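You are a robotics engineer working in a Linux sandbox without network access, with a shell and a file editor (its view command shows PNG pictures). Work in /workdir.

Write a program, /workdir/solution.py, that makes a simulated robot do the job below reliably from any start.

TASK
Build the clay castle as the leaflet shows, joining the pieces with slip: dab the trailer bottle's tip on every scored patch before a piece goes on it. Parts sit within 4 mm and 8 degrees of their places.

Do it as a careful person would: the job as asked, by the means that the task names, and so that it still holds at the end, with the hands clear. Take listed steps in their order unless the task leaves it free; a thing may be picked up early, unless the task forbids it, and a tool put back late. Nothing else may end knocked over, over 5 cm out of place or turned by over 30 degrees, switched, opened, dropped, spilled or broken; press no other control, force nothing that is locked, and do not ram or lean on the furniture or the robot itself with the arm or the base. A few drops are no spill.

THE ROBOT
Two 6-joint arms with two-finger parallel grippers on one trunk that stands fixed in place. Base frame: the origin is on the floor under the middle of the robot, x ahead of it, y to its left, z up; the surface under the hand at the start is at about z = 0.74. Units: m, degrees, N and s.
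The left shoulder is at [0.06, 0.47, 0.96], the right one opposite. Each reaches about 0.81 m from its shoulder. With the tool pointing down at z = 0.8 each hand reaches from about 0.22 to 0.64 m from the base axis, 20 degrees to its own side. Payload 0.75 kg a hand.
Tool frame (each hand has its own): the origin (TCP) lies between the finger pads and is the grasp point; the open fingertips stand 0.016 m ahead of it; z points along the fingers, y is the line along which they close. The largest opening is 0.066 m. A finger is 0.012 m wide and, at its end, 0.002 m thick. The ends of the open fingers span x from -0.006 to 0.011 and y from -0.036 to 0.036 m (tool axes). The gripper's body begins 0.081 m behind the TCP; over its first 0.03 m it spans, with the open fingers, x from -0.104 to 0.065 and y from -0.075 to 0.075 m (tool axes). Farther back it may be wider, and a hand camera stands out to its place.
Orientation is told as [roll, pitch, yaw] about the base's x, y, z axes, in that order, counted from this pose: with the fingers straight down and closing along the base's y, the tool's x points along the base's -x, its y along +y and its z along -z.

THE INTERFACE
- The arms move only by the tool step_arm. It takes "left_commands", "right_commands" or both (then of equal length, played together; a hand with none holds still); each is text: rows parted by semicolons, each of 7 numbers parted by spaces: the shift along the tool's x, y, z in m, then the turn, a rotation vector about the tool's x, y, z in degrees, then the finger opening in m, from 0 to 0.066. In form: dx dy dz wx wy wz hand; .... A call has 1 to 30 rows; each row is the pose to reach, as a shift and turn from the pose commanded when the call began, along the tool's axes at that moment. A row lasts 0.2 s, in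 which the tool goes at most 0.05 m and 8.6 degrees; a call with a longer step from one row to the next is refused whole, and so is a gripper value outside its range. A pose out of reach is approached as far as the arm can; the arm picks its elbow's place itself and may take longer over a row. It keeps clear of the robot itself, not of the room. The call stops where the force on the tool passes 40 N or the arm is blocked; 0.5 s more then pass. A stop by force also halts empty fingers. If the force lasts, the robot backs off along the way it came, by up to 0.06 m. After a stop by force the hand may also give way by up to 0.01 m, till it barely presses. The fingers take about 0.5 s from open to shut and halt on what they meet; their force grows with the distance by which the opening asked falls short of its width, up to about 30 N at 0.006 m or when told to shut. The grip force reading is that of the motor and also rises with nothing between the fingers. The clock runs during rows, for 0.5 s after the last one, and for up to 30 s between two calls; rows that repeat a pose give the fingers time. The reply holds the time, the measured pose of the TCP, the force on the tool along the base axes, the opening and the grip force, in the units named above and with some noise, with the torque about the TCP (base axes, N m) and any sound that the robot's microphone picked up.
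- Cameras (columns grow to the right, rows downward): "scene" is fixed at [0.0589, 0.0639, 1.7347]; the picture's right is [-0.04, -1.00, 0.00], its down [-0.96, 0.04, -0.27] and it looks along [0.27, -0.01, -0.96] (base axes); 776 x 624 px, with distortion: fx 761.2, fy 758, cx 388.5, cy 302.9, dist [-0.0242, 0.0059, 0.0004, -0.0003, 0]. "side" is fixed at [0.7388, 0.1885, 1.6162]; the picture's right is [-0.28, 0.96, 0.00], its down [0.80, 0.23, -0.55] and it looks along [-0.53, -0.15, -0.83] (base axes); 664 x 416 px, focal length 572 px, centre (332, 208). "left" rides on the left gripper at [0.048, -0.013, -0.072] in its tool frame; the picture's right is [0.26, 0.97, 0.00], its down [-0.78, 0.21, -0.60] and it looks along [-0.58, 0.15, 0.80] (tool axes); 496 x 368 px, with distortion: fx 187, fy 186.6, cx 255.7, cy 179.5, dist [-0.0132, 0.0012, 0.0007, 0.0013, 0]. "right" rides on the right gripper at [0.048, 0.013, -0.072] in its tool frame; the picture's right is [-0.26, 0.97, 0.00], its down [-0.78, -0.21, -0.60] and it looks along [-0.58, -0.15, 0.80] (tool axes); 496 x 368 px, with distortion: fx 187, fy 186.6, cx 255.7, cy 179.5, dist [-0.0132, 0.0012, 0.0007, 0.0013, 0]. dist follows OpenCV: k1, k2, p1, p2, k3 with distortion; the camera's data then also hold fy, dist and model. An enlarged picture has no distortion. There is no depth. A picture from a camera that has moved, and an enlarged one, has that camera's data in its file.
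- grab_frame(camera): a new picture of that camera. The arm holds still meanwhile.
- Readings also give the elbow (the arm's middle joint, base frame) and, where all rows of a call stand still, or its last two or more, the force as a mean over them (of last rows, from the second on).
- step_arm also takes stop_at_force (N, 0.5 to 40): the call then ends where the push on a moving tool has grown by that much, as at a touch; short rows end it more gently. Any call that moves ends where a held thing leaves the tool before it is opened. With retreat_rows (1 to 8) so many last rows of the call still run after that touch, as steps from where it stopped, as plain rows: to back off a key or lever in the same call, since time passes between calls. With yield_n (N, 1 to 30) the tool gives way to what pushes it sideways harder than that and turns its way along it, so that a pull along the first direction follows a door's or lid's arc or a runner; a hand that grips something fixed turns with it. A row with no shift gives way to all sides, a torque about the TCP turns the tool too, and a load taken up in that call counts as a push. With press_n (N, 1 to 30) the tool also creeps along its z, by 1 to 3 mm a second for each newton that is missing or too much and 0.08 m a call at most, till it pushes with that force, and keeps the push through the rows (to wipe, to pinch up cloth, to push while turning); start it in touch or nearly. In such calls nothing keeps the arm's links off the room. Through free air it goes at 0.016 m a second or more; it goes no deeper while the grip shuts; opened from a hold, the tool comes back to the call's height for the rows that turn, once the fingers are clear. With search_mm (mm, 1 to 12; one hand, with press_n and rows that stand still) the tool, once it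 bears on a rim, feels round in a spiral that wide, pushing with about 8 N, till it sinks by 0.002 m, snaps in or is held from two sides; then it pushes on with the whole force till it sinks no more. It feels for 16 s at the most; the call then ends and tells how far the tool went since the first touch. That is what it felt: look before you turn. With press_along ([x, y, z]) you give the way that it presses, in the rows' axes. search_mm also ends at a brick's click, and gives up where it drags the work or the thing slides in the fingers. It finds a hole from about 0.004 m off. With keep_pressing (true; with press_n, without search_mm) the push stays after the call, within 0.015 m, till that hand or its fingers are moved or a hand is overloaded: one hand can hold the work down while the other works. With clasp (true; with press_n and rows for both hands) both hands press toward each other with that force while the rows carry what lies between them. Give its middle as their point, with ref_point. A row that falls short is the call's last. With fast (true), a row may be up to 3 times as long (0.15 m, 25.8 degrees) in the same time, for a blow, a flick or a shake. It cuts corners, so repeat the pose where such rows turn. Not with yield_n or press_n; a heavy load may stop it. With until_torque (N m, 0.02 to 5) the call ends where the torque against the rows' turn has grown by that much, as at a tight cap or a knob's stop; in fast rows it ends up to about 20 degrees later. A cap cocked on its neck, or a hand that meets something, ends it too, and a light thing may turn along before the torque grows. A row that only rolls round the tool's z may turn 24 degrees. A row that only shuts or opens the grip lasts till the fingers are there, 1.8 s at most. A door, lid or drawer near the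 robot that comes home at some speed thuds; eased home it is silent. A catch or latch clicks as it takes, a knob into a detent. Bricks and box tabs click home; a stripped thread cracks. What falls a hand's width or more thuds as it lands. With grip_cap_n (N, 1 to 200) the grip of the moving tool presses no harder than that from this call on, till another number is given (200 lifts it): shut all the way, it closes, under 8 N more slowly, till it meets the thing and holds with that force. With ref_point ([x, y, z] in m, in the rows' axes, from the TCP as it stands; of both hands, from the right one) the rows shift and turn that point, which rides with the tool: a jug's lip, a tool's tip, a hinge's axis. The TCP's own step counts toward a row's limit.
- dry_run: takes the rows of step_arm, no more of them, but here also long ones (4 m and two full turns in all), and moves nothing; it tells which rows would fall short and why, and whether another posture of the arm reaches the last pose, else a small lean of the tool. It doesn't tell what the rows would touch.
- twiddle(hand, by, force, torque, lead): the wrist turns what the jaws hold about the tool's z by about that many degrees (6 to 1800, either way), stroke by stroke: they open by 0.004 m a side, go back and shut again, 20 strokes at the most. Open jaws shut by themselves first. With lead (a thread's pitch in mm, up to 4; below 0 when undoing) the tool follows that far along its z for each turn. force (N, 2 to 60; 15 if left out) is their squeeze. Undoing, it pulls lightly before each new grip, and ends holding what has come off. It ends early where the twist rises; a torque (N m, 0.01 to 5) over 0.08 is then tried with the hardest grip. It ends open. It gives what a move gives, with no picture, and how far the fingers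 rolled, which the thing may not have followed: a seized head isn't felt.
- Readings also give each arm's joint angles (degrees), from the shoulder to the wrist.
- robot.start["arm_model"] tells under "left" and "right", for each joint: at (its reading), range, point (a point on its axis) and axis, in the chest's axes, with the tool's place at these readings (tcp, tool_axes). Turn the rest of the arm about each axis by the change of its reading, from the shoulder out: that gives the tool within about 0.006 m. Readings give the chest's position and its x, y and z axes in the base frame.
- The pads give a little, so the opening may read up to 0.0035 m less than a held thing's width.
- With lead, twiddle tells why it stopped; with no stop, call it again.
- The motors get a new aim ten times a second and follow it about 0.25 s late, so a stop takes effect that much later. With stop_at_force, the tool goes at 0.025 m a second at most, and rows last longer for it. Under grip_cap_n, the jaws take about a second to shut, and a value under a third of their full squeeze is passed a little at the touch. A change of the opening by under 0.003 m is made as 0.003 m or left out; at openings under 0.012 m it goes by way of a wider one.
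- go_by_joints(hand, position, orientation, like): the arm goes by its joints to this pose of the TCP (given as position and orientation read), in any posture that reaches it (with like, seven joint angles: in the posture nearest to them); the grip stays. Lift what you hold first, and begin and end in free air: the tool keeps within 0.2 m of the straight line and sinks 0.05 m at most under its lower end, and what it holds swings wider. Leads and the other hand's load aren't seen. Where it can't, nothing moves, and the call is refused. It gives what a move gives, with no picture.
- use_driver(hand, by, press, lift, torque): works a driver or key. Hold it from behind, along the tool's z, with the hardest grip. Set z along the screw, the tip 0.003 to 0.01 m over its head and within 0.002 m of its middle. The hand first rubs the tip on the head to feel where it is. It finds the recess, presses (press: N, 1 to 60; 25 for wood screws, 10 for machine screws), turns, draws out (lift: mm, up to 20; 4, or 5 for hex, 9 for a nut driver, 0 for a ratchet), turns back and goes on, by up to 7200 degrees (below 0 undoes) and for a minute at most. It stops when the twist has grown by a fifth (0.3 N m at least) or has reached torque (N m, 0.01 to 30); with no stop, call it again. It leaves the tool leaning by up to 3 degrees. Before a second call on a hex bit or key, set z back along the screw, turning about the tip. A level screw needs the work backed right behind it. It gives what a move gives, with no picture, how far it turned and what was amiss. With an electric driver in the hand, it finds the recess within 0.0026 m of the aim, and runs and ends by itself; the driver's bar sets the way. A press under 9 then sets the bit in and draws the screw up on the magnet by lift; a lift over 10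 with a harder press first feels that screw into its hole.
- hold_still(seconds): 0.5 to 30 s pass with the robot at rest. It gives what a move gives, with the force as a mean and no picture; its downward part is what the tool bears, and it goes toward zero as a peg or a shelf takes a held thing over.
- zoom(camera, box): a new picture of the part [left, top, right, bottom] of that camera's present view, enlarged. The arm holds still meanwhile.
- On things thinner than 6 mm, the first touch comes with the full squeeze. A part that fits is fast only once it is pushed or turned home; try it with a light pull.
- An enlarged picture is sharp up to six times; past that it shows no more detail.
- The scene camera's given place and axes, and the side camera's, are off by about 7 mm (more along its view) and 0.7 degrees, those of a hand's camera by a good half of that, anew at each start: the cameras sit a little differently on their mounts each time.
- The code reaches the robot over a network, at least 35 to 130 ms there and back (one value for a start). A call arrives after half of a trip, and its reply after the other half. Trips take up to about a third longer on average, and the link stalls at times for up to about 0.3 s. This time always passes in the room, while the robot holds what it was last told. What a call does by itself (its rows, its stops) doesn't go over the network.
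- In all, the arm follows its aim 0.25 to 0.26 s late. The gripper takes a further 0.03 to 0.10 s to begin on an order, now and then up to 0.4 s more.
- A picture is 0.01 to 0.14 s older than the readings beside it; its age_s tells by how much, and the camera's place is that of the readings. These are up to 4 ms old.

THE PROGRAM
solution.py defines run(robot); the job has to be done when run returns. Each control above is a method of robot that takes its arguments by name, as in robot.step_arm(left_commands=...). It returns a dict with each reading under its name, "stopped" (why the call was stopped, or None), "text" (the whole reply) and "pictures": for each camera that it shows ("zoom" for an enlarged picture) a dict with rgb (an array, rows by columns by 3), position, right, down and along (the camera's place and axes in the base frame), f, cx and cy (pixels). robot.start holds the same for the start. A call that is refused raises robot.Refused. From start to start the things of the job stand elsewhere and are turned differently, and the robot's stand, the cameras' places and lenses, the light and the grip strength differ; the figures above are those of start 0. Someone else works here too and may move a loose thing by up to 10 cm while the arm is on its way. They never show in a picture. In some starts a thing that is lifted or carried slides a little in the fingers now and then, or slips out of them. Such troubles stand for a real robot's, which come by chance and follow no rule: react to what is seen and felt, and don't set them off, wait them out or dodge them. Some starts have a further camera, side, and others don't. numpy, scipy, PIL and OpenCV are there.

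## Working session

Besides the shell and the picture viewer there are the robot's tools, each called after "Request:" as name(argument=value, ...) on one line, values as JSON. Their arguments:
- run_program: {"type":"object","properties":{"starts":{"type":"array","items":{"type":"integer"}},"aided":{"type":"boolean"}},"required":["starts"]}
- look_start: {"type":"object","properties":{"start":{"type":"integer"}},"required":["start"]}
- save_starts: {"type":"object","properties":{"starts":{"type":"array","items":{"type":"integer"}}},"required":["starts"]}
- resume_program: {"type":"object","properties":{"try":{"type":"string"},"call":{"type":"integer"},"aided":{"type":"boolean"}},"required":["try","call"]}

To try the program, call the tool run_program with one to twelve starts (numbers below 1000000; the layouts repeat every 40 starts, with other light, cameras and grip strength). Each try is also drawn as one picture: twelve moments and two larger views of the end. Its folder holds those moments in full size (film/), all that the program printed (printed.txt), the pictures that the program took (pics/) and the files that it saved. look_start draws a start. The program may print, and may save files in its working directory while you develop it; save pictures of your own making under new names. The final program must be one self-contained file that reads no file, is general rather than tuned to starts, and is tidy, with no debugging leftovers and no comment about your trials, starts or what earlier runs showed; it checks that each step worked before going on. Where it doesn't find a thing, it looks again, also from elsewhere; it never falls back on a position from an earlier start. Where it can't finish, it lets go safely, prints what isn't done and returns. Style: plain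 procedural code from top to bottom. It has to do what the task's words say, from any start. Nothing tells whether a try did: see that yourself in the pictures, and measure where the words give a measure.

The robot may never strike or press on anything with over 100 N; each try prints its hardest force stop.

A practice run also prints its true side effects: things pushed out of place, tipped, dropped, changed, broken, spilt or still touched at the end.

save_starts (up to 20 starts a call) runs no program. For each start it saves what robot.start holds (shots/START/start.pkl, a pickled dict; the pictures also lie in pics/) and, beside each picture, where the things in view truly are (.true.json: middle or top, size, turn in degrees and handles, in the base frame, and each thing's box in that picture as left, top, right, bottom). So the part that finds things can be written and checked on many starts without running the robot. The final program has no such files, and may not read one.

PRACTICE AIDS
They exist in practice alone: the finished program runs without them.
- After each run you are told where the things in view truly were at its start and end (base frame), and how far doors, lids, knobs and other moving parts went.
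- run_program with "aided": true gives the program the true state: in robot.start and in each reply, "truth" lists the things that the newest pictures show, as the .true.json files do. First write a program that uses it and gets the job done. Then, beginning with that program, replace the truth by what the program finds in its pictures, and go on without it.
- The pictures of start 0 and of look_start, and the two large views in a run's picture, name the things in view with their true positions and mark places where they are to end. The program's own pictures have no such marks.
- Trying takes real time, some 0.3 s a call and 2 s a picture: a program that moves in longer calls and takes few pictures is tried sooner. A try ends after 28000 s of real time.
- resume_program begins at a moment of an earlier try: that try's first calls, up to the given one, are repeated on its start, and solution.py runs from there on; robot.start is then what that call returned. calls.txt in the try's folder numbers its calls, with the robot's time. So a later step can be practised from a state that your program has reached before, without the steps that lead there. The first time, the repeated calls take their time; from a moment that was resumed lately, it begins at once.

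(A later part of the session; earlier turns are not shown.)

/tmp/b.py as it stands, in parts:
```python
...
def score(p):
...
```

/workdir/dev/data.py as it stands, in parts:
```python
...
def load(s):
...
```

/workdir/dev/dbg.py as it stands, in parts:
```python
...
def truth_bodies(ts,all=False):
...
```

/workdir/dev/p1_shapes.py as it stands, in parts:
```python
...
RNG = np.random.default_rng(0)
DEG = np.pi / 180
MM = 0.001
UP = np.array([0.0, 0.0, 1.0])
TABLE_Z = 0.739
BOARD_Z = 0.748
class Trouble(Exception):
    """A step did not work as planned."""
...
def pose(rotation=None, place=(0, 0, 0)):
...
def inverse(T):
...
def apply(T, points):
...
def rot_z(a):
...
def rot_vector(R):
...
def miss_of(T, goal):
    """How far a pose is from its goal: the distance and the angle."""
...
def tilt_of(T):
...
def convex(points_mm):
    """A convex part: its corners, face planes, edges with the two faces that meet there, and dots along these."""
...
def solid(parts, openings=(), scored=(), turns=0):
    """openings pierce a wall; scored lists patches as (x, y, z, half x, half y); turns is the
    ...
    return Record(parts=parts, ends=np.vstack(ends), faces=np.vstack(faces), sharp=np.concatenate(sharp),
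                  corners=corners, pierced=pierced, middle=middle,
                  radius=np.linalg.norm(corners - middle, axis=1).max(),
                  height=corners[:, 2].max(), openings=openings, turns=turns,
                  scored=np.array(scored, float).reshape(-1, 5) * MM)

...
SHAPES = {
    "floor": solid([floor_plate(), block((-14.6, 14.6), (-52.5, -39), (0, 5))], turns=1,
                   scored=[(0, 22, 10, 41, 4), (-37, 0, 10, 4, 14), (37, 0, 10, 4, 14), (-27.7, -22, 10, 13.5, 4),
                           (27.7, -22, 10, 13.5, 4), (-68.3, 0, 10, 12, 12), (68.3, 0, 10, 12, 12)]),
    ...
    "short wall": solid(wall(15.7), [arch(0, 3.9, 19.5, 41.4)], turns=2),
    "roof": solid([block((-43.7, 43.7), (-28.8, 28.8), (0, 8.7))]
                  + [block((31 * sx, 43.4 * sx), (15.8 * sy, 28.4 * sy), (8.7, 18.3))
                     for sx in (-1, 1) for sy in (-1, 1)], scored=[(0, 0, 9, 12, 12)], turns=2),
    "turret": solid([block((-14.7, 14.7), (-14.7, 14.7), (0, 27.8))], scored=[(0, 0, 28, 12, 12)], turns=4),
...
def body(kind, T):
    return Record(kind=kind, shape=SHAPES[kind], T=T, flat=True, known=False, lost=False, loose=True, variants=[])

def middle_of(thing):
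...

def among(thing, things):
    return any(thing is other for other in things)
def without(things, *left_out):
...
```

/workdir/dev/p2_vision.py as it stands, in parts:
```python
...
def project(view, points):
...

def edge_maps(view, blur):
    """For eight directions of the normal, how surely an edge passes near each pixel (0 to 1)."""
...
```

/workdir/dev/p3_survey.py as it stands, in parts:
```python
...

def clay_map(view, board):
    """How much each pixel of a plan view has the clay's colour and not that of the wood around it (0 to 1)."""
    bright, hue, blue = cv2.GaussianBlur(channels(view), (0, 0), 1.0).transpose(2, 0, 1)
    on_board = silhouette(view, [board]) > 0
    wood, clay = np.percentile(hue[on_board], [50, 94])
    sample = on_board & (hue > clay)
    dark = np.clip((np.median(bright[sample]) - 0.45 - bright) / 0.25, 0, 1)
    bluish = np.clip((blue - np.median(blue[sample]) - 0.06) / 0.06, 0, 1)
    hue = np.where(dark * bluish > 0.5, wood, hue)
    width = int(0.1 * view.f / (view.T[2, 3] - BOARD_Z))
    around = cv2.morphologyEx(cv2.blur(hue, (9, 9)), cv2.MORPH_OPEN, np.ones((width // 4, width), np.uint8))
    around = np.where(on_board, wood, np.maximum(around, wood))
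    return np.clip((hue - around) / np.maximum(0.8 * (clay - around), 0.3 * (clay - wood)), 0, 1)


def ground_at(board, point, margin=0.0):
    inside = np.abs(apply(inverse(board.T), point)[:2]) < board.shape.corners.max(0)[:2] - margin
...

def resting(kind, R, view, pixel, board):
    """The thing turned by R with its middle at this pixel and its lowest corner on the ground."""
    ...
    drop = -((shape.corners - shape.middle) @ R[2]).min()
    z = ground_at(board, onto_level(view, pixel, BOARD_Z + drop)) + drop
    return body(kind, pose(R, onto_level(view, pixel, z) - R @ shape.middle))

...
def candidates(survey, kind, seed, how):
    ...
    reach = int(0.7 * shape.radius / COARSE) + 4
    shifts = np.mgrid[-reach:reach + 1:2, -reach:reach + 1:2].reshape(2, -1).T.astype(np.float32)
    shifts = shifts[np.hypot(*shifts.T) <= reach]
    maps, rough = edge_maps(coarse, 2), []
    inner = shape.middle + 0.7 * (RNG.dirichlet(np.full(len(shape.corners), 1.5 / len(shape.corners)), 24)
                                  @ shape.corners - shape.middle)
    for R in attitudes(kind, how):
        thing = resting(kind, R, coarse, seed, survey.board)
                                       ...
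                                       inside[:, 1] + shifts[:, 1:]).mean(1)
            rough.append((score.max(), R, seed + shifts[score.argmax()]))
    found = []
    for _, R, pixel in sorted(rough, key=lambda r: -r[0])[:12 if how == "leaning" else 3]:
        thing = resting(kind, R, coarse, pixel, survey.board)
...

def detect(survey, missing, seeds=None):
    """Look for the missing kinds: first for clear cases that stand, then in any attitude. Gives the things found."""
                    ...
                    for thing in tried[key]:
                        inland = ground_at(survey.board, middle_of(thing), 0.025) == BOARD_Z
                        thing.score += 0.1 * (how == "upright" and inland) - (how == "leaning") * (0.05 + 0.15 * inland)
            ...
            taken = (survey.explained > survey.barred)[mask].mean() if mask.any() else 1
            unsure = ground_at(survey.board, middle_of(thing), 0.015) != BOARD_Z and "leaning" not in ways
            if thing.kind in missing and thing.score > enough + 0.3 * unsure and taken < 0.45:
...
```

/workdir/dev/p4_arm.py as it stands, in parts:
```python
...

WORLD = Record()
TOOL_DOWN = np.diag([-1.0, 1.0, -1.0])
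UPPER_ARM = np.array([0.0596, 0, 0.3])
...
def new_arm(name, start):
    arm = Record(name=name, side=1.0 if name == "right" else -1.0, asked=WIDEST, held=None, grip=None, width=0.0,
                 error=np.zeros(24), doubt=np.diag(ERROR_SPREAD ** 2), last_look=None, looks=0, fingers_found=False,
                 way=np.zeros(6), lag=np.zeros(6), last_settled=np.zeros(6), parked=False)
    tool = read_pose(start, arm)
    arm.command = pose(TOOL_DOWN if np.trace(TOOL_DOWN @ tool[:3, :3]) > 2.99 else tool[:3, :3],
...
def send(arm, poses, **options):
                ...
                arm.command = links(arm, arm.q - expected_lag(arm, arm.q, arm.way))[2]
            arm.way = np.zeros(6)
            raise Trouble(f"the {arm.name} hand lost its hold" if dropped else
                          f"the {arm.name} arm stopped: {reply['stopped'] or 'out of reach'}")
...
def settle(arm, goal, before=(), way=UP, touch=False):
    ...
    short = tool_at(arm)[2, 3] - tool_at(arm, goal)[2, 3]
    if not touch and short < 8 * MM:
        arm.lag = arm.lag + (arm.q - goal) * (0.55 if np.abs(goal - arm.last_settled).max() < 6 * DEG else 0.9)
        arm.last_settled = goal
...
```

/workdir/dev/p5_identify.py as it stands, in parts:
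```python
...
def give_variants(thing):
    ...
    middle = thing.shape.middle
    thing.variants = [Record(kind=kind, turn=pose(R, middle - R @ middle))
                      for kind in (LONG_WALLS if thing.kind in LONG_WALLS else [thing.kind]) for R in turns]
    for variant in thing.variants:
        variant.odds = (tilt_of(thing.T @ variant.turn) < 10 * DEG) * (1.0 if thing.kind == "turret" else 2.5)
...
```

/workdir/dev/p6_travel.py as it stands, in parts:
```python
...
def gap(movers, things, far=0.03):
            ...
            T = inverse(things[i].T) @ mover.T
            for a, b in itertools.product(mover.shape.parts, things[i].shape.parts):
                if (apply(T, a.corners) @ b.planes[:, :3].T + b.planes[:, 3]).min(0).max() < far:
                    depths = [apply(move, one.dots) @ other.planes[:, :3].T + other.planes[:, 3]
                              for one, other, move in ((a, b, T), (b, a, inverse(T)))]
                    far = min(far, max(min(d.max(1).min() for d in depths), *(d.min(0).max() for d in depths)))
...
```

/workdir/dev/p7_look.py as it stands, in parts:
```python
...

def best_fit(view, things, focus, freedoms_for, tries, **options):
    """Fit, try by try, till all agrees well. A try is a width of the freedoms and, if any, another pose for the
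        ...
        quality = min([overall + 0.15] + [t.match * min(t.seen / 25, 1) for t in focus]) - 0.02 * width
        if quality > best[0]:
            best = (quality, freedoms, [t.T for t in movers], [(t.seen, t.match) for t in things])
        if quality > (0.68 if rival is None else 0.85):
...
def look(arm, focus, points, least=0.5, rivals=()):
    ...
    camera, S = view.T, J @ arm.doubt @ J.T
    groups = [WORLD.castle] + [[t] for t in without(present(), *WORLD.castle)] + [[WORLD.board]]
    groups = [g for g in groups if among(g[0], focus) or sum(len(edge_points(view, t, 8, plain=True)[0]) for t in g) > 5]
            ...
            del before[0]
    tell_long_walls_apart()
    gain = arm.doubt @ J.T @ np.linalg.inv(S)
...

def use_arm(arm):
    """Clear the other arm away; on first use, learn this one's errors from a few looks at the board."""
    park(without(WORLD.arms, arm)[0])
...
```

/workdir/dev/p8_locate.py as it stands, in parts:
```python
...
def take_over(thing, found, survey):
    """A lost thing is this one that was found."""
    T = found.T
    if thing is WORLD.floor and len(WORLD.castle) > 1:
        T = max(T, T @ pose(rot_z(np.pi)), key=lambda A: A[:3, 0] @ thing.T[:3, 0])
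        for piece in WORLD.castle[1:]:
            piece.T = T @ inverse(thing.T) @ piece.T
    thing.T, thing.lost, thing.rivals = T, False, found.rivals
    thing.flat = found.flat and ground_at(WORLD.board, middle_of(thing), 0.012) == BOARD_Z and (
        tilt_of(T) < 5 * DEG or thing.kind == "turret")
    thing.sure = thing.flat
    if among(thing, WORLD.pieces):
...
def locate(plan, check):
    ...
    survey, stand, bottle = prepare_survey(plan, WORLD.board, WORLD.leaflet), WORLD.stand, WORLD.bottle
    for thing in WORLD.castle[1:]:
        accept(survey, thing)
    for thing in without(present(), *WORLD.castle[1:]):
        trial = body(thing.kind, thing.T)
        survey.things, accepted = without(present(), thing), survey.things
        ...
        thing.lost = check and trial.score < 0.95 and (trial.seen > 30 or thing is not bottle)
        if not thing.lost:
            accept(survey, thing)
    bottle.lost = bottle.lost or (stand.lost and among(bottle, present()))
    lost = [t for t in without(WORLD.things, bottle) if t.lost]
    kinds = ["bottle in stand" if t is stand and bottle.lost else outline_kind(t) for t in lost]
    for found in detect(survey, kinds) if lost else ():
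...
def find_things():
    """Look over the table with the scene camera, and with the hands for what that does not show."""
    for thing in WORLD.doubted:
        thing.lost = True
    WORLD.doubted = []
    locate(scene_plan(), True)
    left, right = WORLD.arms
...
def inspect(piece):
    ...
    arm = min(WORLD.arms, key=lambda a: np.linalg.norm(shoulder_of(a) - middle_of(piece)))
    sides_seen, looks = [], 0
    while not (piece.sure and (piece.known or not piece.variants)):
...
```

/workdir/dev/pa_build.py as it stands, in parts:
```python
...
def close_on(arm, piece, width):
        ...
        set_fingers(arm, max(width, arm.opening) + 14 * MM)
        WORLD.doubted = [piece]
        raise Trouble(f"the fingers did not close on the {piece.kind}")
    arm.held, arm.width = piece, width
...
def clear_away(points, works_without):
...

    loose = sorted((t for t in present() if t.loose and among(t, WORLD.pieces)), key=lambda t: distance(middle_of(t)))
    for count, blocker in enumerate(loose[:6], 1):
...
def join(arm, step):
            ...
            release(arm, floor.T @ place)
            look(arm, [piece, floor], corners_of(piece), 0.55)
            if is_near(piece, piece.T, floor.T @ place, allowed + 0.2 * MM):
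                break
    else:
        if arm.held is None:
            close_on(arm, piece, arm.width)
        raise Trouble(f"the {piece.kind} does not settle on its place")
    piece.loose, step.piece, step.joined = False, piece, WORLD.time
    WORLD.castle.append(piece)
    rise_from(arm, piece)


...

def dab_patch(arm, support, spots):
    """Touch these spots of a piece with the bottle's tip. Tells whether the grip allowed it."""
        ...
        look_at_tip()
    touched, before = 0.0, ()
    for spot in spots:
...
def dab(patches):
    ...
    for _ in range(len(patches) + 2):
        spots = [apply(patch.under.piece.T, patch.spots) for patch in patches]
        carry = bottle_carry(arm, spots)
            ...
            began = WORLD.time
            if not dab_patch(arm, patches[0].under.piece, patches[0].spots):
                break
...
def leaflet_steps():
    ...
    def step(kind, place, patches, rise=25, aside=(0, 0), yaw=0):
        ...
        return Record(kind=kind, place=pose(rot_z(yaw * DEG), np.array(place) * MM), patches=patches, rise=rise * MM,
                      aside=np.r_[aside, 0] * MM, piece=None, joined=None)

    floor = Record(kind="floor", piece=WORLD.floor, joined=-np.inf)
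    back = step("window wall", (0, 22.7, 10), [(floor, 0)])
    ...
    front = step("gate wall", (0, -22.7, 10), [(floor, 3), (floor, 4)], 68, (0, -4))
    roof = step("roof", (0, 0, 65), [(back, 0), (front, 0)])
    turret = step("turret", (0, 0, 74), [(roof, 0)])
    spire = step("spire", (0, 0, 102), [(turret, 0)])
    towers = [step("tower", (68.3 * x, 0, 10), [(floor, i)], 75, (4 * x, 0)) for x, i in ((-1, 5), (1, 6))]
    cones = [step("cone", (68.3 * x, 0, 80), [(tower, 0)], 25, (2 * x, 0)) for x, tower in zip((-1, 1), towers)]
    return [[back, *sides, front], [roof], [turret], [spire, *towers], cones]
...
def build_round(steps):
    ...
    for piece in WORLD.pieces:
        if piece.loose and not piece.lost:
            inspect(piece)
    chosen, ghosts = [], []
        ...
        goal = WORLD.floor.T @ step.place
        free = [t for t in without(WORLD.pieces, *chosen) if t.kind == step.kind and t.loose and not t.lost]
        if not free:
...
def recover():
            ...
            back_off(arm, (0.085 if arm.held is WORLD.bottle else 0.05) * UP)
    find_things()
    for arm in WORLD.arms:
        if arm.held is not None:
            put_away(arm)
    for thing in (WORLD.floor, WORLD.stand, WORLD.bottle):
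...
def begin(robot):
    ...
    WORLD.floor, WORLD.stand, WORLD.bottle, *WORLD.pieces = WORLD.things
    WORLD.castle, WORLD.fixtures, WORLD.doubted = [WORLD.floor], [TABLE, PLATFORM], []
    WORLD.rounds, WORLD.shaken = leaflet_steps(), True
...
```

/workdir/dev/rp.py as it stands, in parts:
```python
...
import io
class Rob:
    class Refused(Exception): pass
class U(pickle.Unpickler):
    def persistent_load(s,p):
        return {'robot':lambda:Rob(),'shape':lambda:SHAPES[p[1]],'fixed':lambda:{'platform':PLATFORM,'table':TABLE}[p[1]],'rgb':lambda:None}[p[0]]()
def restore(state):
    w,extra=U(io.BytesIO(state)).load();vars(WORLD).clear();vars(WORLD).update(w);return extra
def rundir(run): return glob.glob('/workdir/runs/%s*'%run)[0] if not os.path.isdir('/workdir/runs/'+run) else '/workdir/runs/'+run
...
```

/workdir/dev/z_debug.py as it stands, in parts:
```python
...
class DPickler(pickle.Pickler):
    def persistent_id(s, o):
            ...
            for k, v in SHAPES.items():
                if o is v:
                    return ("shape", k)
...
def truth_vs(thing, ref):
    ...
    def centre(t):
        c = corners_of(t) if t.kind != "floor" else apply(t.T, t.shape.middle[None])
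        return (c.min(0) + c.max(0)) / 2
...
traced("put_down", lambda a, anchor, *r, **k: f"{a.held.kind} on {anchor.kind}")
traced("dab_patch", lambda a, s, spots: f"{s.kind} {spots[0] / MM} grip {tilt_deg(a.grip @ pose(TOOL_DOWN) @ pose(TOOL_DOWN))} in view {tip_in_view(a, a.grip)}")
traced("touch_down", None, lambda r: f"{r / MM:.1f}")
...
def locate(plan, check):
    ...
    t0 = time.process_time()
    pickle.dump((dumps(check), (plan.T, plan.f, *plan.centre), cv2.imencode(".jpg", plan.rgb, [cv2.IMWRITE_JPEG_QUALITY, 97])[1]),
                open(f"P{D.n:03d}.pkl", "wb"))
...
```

```bash
cd /workdir && python3 - <<'EOF'
def edit(f,*pairs):
    s=open('dev/'+f).read()
    for a,b in zip(pairs[::2],pairs[1::2]):
        assert s.count(a)==1,(f,a,s.count(a))
        s=s.replace(a,b)
    open('dev/'+f,'w').write(s)
def between(f,a,b):
    s=open('dev/'+f).read();i=s.index(a);return s[i:s.index(b,i)]
open('dev/ed.py','w').write('''def edit(f,*pairs):
    s=open('/workdir/dev/'+f).read()
    for a,b in zip(pairs[::2],pairs[1::2]):
        assert s.count(a)==1,(f,a,s.count(a))
        s=s.replace(a,b)
    open('/workdir/dev/'+f,'w').write(s)
def between(f,a,b=None):
    s=open('/workdir/dev/'+f).read();i=s.index(a);return s[i:s.index(b,i) if b else None]
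''')
edit('p1_shapes.py',
"""                  corners=corners, pierced=pierced, middle=middle,
""","""                  corners=corners, pierced=pierced, middle=middle,
                  middles=np.array([p.middle for p in parts]), radii=np.array([p.radius for p in parts]),
""",
"(-28.8, 28.8), (0, 8.7))]","(-28.8, 28.8), (0, 9.2))]",
"(8.7, 18.3))","(9.2, 18.3))",
"scored=[(0, 0, 9, 12, 12)]","scored=[(0, 0, 10, 12, 12)]",
"known=False, lost=False, loose=True, variants=[])","known=False, lost=False, sure=True, variants=[])",
"def among(","""def inner_points(shape, count):
    \"\"\"Points strewn through a solid, short of its outline.\"\"\"
    shares = RNG.dirichlet(np.full(len(shape.corners), 1.5 / len(shape.corners)), count)
    return shape.middle + 0.7 * (shares @ shape.corners - shape.middle)


def among(""")
edit('p2_vision.py',
"def edge_maps(","""def clay_tint(colours, clay):
    \"\"\"How well colours agree with that of the clay, lit or in the warm shade of the board (0 to 1).\"\"\"
    hue, blue = np.moveaxis((colours - clay)[..., 1:], -1, 0)
    return np.clip((0.2 - np.abs(hue - blue)) / 0.1, 0, 1) * np.clip((0.2 - blue) / 0.08, 0, 1)


def edge_maps(""")
edit('p3_survey.py',
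between('p3_survey.py','def clay_map','def ground_at'),'''def clay_map(view, board):
    """How much each pixel of a plan view has the colour of lit clay (0 to 1); the floor is the sample."""
    colours = cv2.GaussianBlur(channels(view), (0, 0), 1.0)
    on_board = colours[silhouette(view, [board]) > 0]
    clay = np.median(on_board[on_board[:, 1] > np.percentile(on_board[:, 1], 94)], 0)
    return clay_tint(colours, clay) * np.clip((colours[..., 1] - clay[1] + 0.34) / 0.24, 0, 1)


def off_board(board, point):
    """How far a point lies outside the board's outline (below 0: inside)."""
    return (np.abs(apply(inverse(board.T), point)[:2]) - board.shape.corners.max(0)[:2]).max()


''',
between('p3_survey.py','def ground_at','def resting'),'',
"    z = ground_at(board, onto_level(view, pixel, BOARD_Z + drop)) + drop\n",
"    z = drop + (BOARD_Z if off_board(board, onto_level(view, pixel, BOARD_Z + drop)) < 0 else TABLE_Z)\n",
"""    shifts = np.mgrid[-reach:reach + 1:2, -reach:reach + 1:2].reshape(2, -1).T.astype(np.float32)
""","""    step = 1 if how == "upright" and reach < 40 else 2
    shifts = np.mgrid[-reach:reach + 1:step, -reach:reach + 1:step].reshape(2, -1).T.astype(np.float32)
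""",
between('p3_survey.py',"    maps, rough = edge_maps(coarse, 2), []","    for R in attitudes"),"    maps, rough, inner = edge_maps(coarse, 2), [], inner_points(shape, 24)\n",
"""            rough.append((score.max(), R, seed + shifts[score.argmax()]))
""","""            for _ in range(1 if how == "leaning" else 2):
                rough.append((score.max(), R, seed + shifts[score.argmax()]))
                score[np.hypot(*(shifts - shifts[score.argmax()]).T) < 4] = 0
""",
"""[:12 if how == "leaning" else 3]""","""[:12 if how == "leaning" else 4]""",
"""def detect(survey,""",'''def likelihood(survey, thing, how):
    """Things mostly stand on the board, seldom lie far from it, and hardly where a close look found nothing."""
    outside = off_board(survey.board, middle_of(thing))
    inland = outside < -0.025
    refuted = sum(np.linalg.norm(point - middle_of(thing)) < 0.03 for point in WORLD.refuted)
    return (0.1 * (how == "upright" and inland) - (how == "leaning") * (0.05 + 0.15 * inland)
            - 3 * max(outside - 0.05, 0) - 0.1 * refuted)


def detect(survey,''',
between('p3_survey.py',"                        inland = ground_at","                pool +="),"                        thing.score += likelihood(survey, thing, how)\n",
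"""ground_at(survey.board, middle_of(thing), 0.015) != BOARD_Z and""","""off_board(survey.board, middle_of(thing)) > -0.015 and""")
edit('p1_shapes.py',"UP = np.array","WORLD = Record()\nUP = np.array")
edit('p4_arm.py',"WORLD = Record()\n","",
"fingers_found=False,\n","fingers_found=False,\n                 clay=None, adrift=True,\n",
"            arm.way = np.zeros(6)\n","            arm.way, arm.adrift = np.zeros(6), True\n",
"""    if not touch and short < 8 * MM:
""","""    if not touch and arm.adrift:
        arm.command, arm.adrift = links(arm, arm.q - expected_lag(arm, arm.q, arm.way))[2], False
    elif not touch and short < 8 * MM:
""",
"clay=None, adrift=True","clay=None, adrift=False")
edit('p5_identify.py',
"""    thing.variants = [Record(kind=kind, turn=pose(R, middle - R @ middle))
                      for kind in (LONG_WALLS if thing.kind in LONG_WALLS else [thing.kind]) for R in turns]
""","""    kinds = LONG_WALLS[-sum(t.kind in LONG_WALLS for t in WORLD.pieces):] if thing.kind in LONG_WALLS else [thing.kind]
    thing.variants = [Record(kind=kind, turn=pose(R, middle - R @ middle)) for kind in kinds for R in turns]
""")
edit('p6_travel.py',
"""            for a, b in itertools.product(mover.shape.parts, things[i].shape.parts):
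                if (""","""            own, other = mover.shape, things[i].shape
            apart = np.linalg.norm(apply(T, own.middles)[:, None] - other.middles, axis=2)
            for j, k in np.argwhere(apart - own.radii[:, None] - other.radii < far):
                a, b = own.parts[j], other.parts[k]
                if (""",
"""[apply(move, one.dots) @ other.planes[:, :3].T + other.planes[:, 3]
                              for one, other, move in""","""[apply(move, one.dots) @ two.planes[:, :3].T + two.planes[:, 3]
                              for one, two, move in""")
edit('p7_look.py',
"def best_fit(view, things, focus, freedoms_for, tries, **options):",
'''def colours_of(view, thing, others):
    """The picture's colours at points of a thing that the others do not hide."""
    points = apply(thing.T, inner_points(thing.shape, 80))
    pixels = project(view, points[~hidden(view.T[:3, 3], points, without(others, thing), 2 * MM)]).astype(int)
    pixels = pixels[((pixels >= 0) & (pixels < view.size)).all(1)]
    return channels(view)[pixels[:, 1], pixels[:, 0]]


def best_fit(view, things, focus, freedoms_for, tries, clay=None, **options):''',
"""    first focus to start from. Gives the best try's quality and freedoms.\"\"\"""",
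"""    first focus to start from. With clay, that focus must have this colour. Gives the best quality and freedoms.\"\"\"""",
"""        if quality > best[0]:
""","""        if clay is not None:
            tints = clay_tint(colours_of(view, focus[0], view.riders), clay)
            quality *= min(tints.sum() / (0.7 * len(tints) + 1), 1)
        if quality > best[0]:
""",
between('p7_look.py',"    groups = [WORLD.castle]","    tell_long_walls_apart()"),
'''    things = view.things = [t for t in present() + [WORLD.board]
                            if among(t, focus) or len(edge_points(view, t, 8, plain=True)[0]) > 5]
    before = [t.T for t in things]
    if not focus and sum(len(edge_points(view, t, 4, things, view.riders)[0]) for t in things) < 100:
        return view

    def freedoms_for(width):
        return [freedom(None, np.linalg.cholesky(S), tool[:3, 3])] + [
            freedom([t], loose_spread(t, width if among(t, focus) else 0.8)) for t in things]

    tries = [(1.5, T) for T in rivals] + [(width, None) for width in ((1, 1, 2.5, 2.5) if arm.looks > 1 else [1] * 8)]
    doubtful = focus and not focus[0].sure
    quality, freedoms = best_fit(view, things, focus, freedoms_for, tries, arm.clay if doubtful else None,
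                                 screens=[PLATFORM, WORLD.leaflet])
    if quality < (0.5 if doubtful else 0.42):
        for thing, T in zip(things, before):
            thing.T = T
        arm.looks = min(arm.looks, 2)
        raise Trouble(f"the {focus[0].kind if focus else 'table'} is not where the {arm.name} hand expected it")
    if arm.clay is None and among(WORLD.floor, things) and WORLD.floor.seen * WORLD.floor.match > 40:
        arm.clay = np.median(colours_of(view, WORLD.floor, things + view.riders), 0)
    for thing, T in zip(things, before):
        fitted, kept = thing.T, among(thing, focus)
        if len(thing.variants) > 1 and thing.match > 0.6 and (kept or thing.flat and not thing.known):
            weigh(view, thing, things + view.riders)
        if not kept:
            thing.T = T @ inverse(fitted) @ thing.T
            thing.missed = thing.seen > 60 and thing.match < 0.2
''')
edit('p8_locate.py',
between('p8_locate.py',"    T = found.T\n","    thing.sure = thing.flat"),
'''    T = found.T
    if thing is WORLD.floor and thing.shape.height > 0.02:
        T = max(T, T @ pose(rot_z(np.pi)), key=lambda A: A[:3, 0] @ thing.T[:3, 0])
    thing.T, thing.lost, thing.rivals = T, False, found.rivals
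    thing.flat = found.flat and off_board(WORLD.board, middle_of(thing)) < -0.012 and (
        tilt_of(T) < 5 * DEG or thing.kind == "turret")
''',
"""    for thing in WORLD.castle[1:]:
        accept(survey, thing)
    for thing in without(present(), *WORLD.castle[1:]):
""","""    for thing in present():
""",
"""        if not thing.lost:
            accept(survey, thing)
""","""        if not thing.lost:
            if check and thing.flat and miss_of(trial.T, thing.T)[0] > 4 * MM:
                thing.T = pose(thing.T[:3, :3], trial.T[:3, 3])
            accept(survey, thing)
""",
"""    for thing in WORLD.doubted:
        thing.lost = True
    WORLD.doubted = []
""","",
between('p8_locate.py',"    sides_seen, looks = [], 0"),
'''    sides_seen, last = [], None
    while not (piece.sure and (piece.known or not piece.variants)):
        if len(sides_seen) >= (3 if last is None else 6):
            if piece.sure:
                piece.known = True
                return
            piece.lost = True
            WORLD.refuted.append(middle_of(piece))
            raise Trouble(f"the {piece.kind} cannot be made out")
        use_arm(arm)
        arm.asked = WIDEST
        sides_seen.append(telling_side(piece, sides_seen))
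        go_view(arm, middle_of(piece), 0.14 + piece.shape.radius, sides_seen[-1])
        try:
            look(arm, [piece], corners_of(piece), 0.45,
                 [] if piece.sure else [piece.T] + [aligned(T, piece) for T in piece.rivals])
        except Trouble:
            if piece.sure:
                raise
            continue
        if last is not None:
            change = np.linalg.norm(apply(aligned(last, piece), piece.shape.middle) - middle_of(piece))
            turned = rot_vector(aligned(last, piece)[:3, :3].T @ piece.T[:3, :3]) * [1, 1, piece.shape.turns > 0]
            piece.sure = piece.sure or (change < 6 * MM and np.linalg.norm(turned) < 6 * DEG)
        last = piece.T
''')
edit('pa_build.py',
"        WORLD.doubted = [piece]\n","        piece.lost = True\n",
"    use_arm(arm)\n    arm.asked = roomy","    for thing in present():\n        if thing.missed:\n            raise Trouble(f\"the {thing.kind} has been moved\")\n    use_arm(arm)\n    arm.asked = roomy",
"if t.loose and among(t, WORLD.pieces))","if among(t, WORLD.pieces))",
"""            look(arm, [piece, floor], corners_of(piece), 0.55)
""","""            try:
                look(arm, [piece, floor], corners_of(piece), 0.55)
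            except Trouble:
                continue
""",
"""    piece.loose, step.piece, step.joined = False, piece, WORLD.time
    WORLD.castle.append(piece)
    rise_from(arm, piece)
""","""    step.seat, step.joined = inverse(floor.T) @ piece.T, WORLD.time
    floor.shape = SHAPES["floor"] = solid(
        floor.shape.parts + [convex(apply(step.seat, part.corners) / MM) for part in piece.shape.parts], turns=1)
    WORLD.things, WORLD.pieces = without(WORLD.things, piece), without(WORLD.pieces, piece)
    rise_from(arm, piece)
""",
between('pa_build.py',"def dab_patch","    touched, before"),
'''def dab_patch(arm, spots):
    """Touch these spots (in the floor's frame) with the bottle's tip. Tells whether the grip allowed it."""
    floor = WORLD.floor
    R, cost = dab_turn(arm, arm.grip, apply(floor.T, spots), present() + [WORLD.leaflet, PLATFORM])
    if cost == np.inf:
        return False

    def tool_for(spot, height):
        return pose(R, apply(floor.T, spot) + height * UP) @ inverse(arm.grip)

    def look_at_tip():
        bottle = apply(tool_at(arm) @ arm.grip, [(0, 0, 0), (0, 0, 0.13)])
        return look(arm, [floor] if in_view else [], np.vstack([apply(floor.T, spots), bottle]))

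    in_view = tip_in_view(arm, arm.grip)
    if not in_view:
        go_view(arm, apply(floor.T, spots[0]), 0.26, UP)
        look(arm, [floor], corners_of(floor))
    for height in (25 * MM, 8 * MM):
        approach(arm, tool_for(spots[0], height))
        look_at_tip()
''',
"apply(patch.under.piece.T, patch.spots)","apply(WORLD.floor.T @ patch.under.seat, patch.spots)",
"dab_patch(arm, patches[0].under.piece, patches[0].spots)","dab_patch(arm, apply(patches[0].under.seat, patches[0].spots))",
"piece=None, joined=None)","seat=None, joined=None)",
"piece=WORLD.floor, joined","seat=np.eye(4), joined",
"(0, 0, 65), [(back","(0, 0, 65.3), [(back",
"(0, 0, 74)","(0, 0, 75.5)","(0, 0, 102)","(0, 0, 103.7)","(68.3 * x, 0, 80)","(68.3 * x, 0, 80.2)",
"        if piece.loose and not piece.lost:\n","        if not piece.lost:\n",
"t.kind == step.kind and t.loose and not t.lost","t.kind == step.kind and not t.lost",
"WORLD.castle, WORLD.fixtures, WORLD.doubted = [WORLD.floor], [TABLE, PLATFORM], []","WORLD.fixtures, WORLD.refuted = [TABLE, PLATFORM], []",
"    find_things()\n    for arm","    find_things()\n    for thing in WORLD.things:\n        thing.missed = False\n    for arm")
edit('z_debug.py',
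"""lambda a, s, spots: f"{s.kind} {spots[0] / MM}""","""lambda a, spots: f"{spots[0] / MM}""",
"if o is v:","if o is v and len(v.parts) < 3 + 3 * (k != 'floor'):",
"""cv2.imencode(".jpg", plan.rgb, [cv2.IMWRITE_JPEG_QUALITY, 97])[1]""","""cv2.imencode(".png", plan.rgb)[1]""",
"""        c = corners_of(t) if t.kind != "floor" else apply(t.T, t.shape.middle[None])""","""        c = corners_of(t) if t.kind != "floor" else apply(t.T, [[0, -.0065, .005]])""",
"            say(s)\n","            say(s, *[f'MISSED {t.kind}' for t in present() if getattr(t, 'missed', 0)])\n")
edit('rp.py',"vars(WORLD).update(w);return extra","vars(WORLD).update(w);SHAPES['floor']=WORLD.floor.shape;return extra",
"class Rob:","FLOOR0=SHAPES['floor']\nclass Rob:","'shape':lambda:SHAPES[p[1]]","'shape':lambda:FLOOR0 if p[1]=='floor' else SHAPES[p[1]]")
EOF
grep -n "castle\b\|doubted\|\.loose\|ground_at" dev/p*.py | grep -v '"""' | cut -c1-150
cat > dev/dettest.py <<'EOF'
exec(open('/workdir/dev/rp.py').read())
TA=json.load(open('/workdir/truth_all.json'))
def test(s):
    plan,b,l,lay=cached_plan(s);WORLD.board,WORLD.leaflet,WORLD.refuted,WORLD.arms=b,l,[],[]
    WORLD.things=[body(k,np.eye(4)) for k in ("floor","stand","bottle",*LONG_WALLS,"roof","turret","spire",*2*["short wall","tower","cone"])]
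    for t in WORLD.things: t.lost=True
    WORLD.floor,WORLD.stand,WORLD.bottle,*WORLD.pieces=WORLD.things
    t0=time.time();sc={}
    global accept
    def accept(sv,t): sc[id(t)]=(t.kind,round(float(t.score),2));_acc(sv,t)
    locate(plan,True)
    TB=truth_bodies(TA[str(lay)],True);fl=[t for t in TB if t.kind=='floor'][0]
    off=middle_of(WORLD.floor)-fl.c;off[2]=0;bad=[]
    for t in WORLD.things:
        c=[x for x in TB if outline_kind(x)==outline_kind(t)]
        if not c: continue
        C=corners_of(t);m=(C.min(0)+C.max(0))/2-off;x=min(c,key=lambda x:np.linalg.norm(x.c-m));e=np.linalg.norm(x.c-m)
        if t.lost or e>.009 or (x.tilt>3 and t.flat and t.kind!='turret'): bad.append((t.kind,'LOST' if t.lost else round(e*1000),x.tilt,round(tilt_of(t.T)/DEG)))
    print(s,'%.0fs'%(time.time()-t0),bad,'low',sorted(sc.values(),key=lambda v:v[1])[:2],flush=True)
_acc=accept
if __name__=='__main__':
    from multiprocessing import Pool
    Pool(2).map(test,[int(a) for a in sys.argv[1:]] or sorted(int(f[:-4]) for f in os.listdir('/workdir/plans')),1)
EOF
export OMP_NUM_THREADS=1; python3 dev/dettest.py
```

```text
dev/p8_locate.py:62:    if thing is WORLD.floor and len(WORLD.castle) > 1:
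dev/p8_locate.py:64:        for piece in WORLD.castle[1:]:
dev/p8_locate.py:67:    thing.flat = found.flat and ground_at(WORLD.board, middle_of(thing), 0.012) == BOARD_Z and (
dev/p8_locate.py:79:    for thing in WORLD.castle[1:]:
dev/p8_locate.py:81:    for thing in without(present(), *WORLD.castle[1:]):
dev/p8_locate.py:112:    for thing in WORLD.doubted:
dev/p8_locate.py:114:    WORLD.doubted = []
dev/p8_locate.py:169:        looks, WORLD.doubted = looks + 1, []
dev/pa_build.py:24:        WORLD.doubted = [piece]
dev/pa_build.py:134:    loose = sorted((t for t in present() if t.loose and among(t, WORLD.pieces)), key=lambda t: distance(middle_of(t)))
dev/pa_build.py:197:    piece.loose, step.piece, step.joined = False, piece, WORLD.time
dev/pa_build.py:198:    WORLD.castle.append(piece)
dev/pa_build.py:291:        look(arm, [WORLD.floor], corners_of(*WORLD.castle))
dev/pa_build.py:367:        if piece.loose and not piece.lost:
dev/pa_build.py:372:        free = [t for t in without(WORLD.pieces, *chosen) if t.kind == step.kind and t.loose and not t.lost]
dev/pa_build.py:414:    WORLD.castle, WORLD.fixtures, WORLD.doubted = [WORLD.floor], [TABLE, PLATFORM], []
dev/pa_build.py:440:            print(f"Not done: a {step.kind} is not on the castle.")Traceback (most recent call last):
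  File "<stdin>", line 183, in <module>
TypeError: between() missing 1 required positional argument: 'b'
multiprocessing.pool.RemoteTraceback: 
"""
Traceback (most recent call last):
  File "/workdir/dev/dettest.py", line 11, in test
    locate(plan,True)
    ~~~~~~^^^^^^^^^^^
  File "/workdir/dev/p8_locate.py", line 79, in locate
    for thing in WORLD.castle[1:]:
                 ^^^^^^^^^^^^
AttributeError: 'types.SimpleNamespace' object has no attribute 'castle'
"""

The above exception was the direct cause of the following exception:

Traceback (most recent call last):
  File "/workdir/dev/dettest.py", line 23, in <module>
    Pool(2).map(test,[int(a) for a in sys.argv[1:]] or sorted(int(f[:-4]) for f in os.listdir('/workdir/plans')),1)
    ~~~~~~~~~~~^^^^^^^^^^^^^^^^^^^^^^^^^^^^^^^^^^^^^^^^^^^^^^^^^^^^^^^^^^^^^^^^^^^^^^^^^^^^^^^^^^^^^^^^^^^^^^^^^^^^
AttributeError: 'types.SimpleNamespace' object has no attribute 'castle'
```

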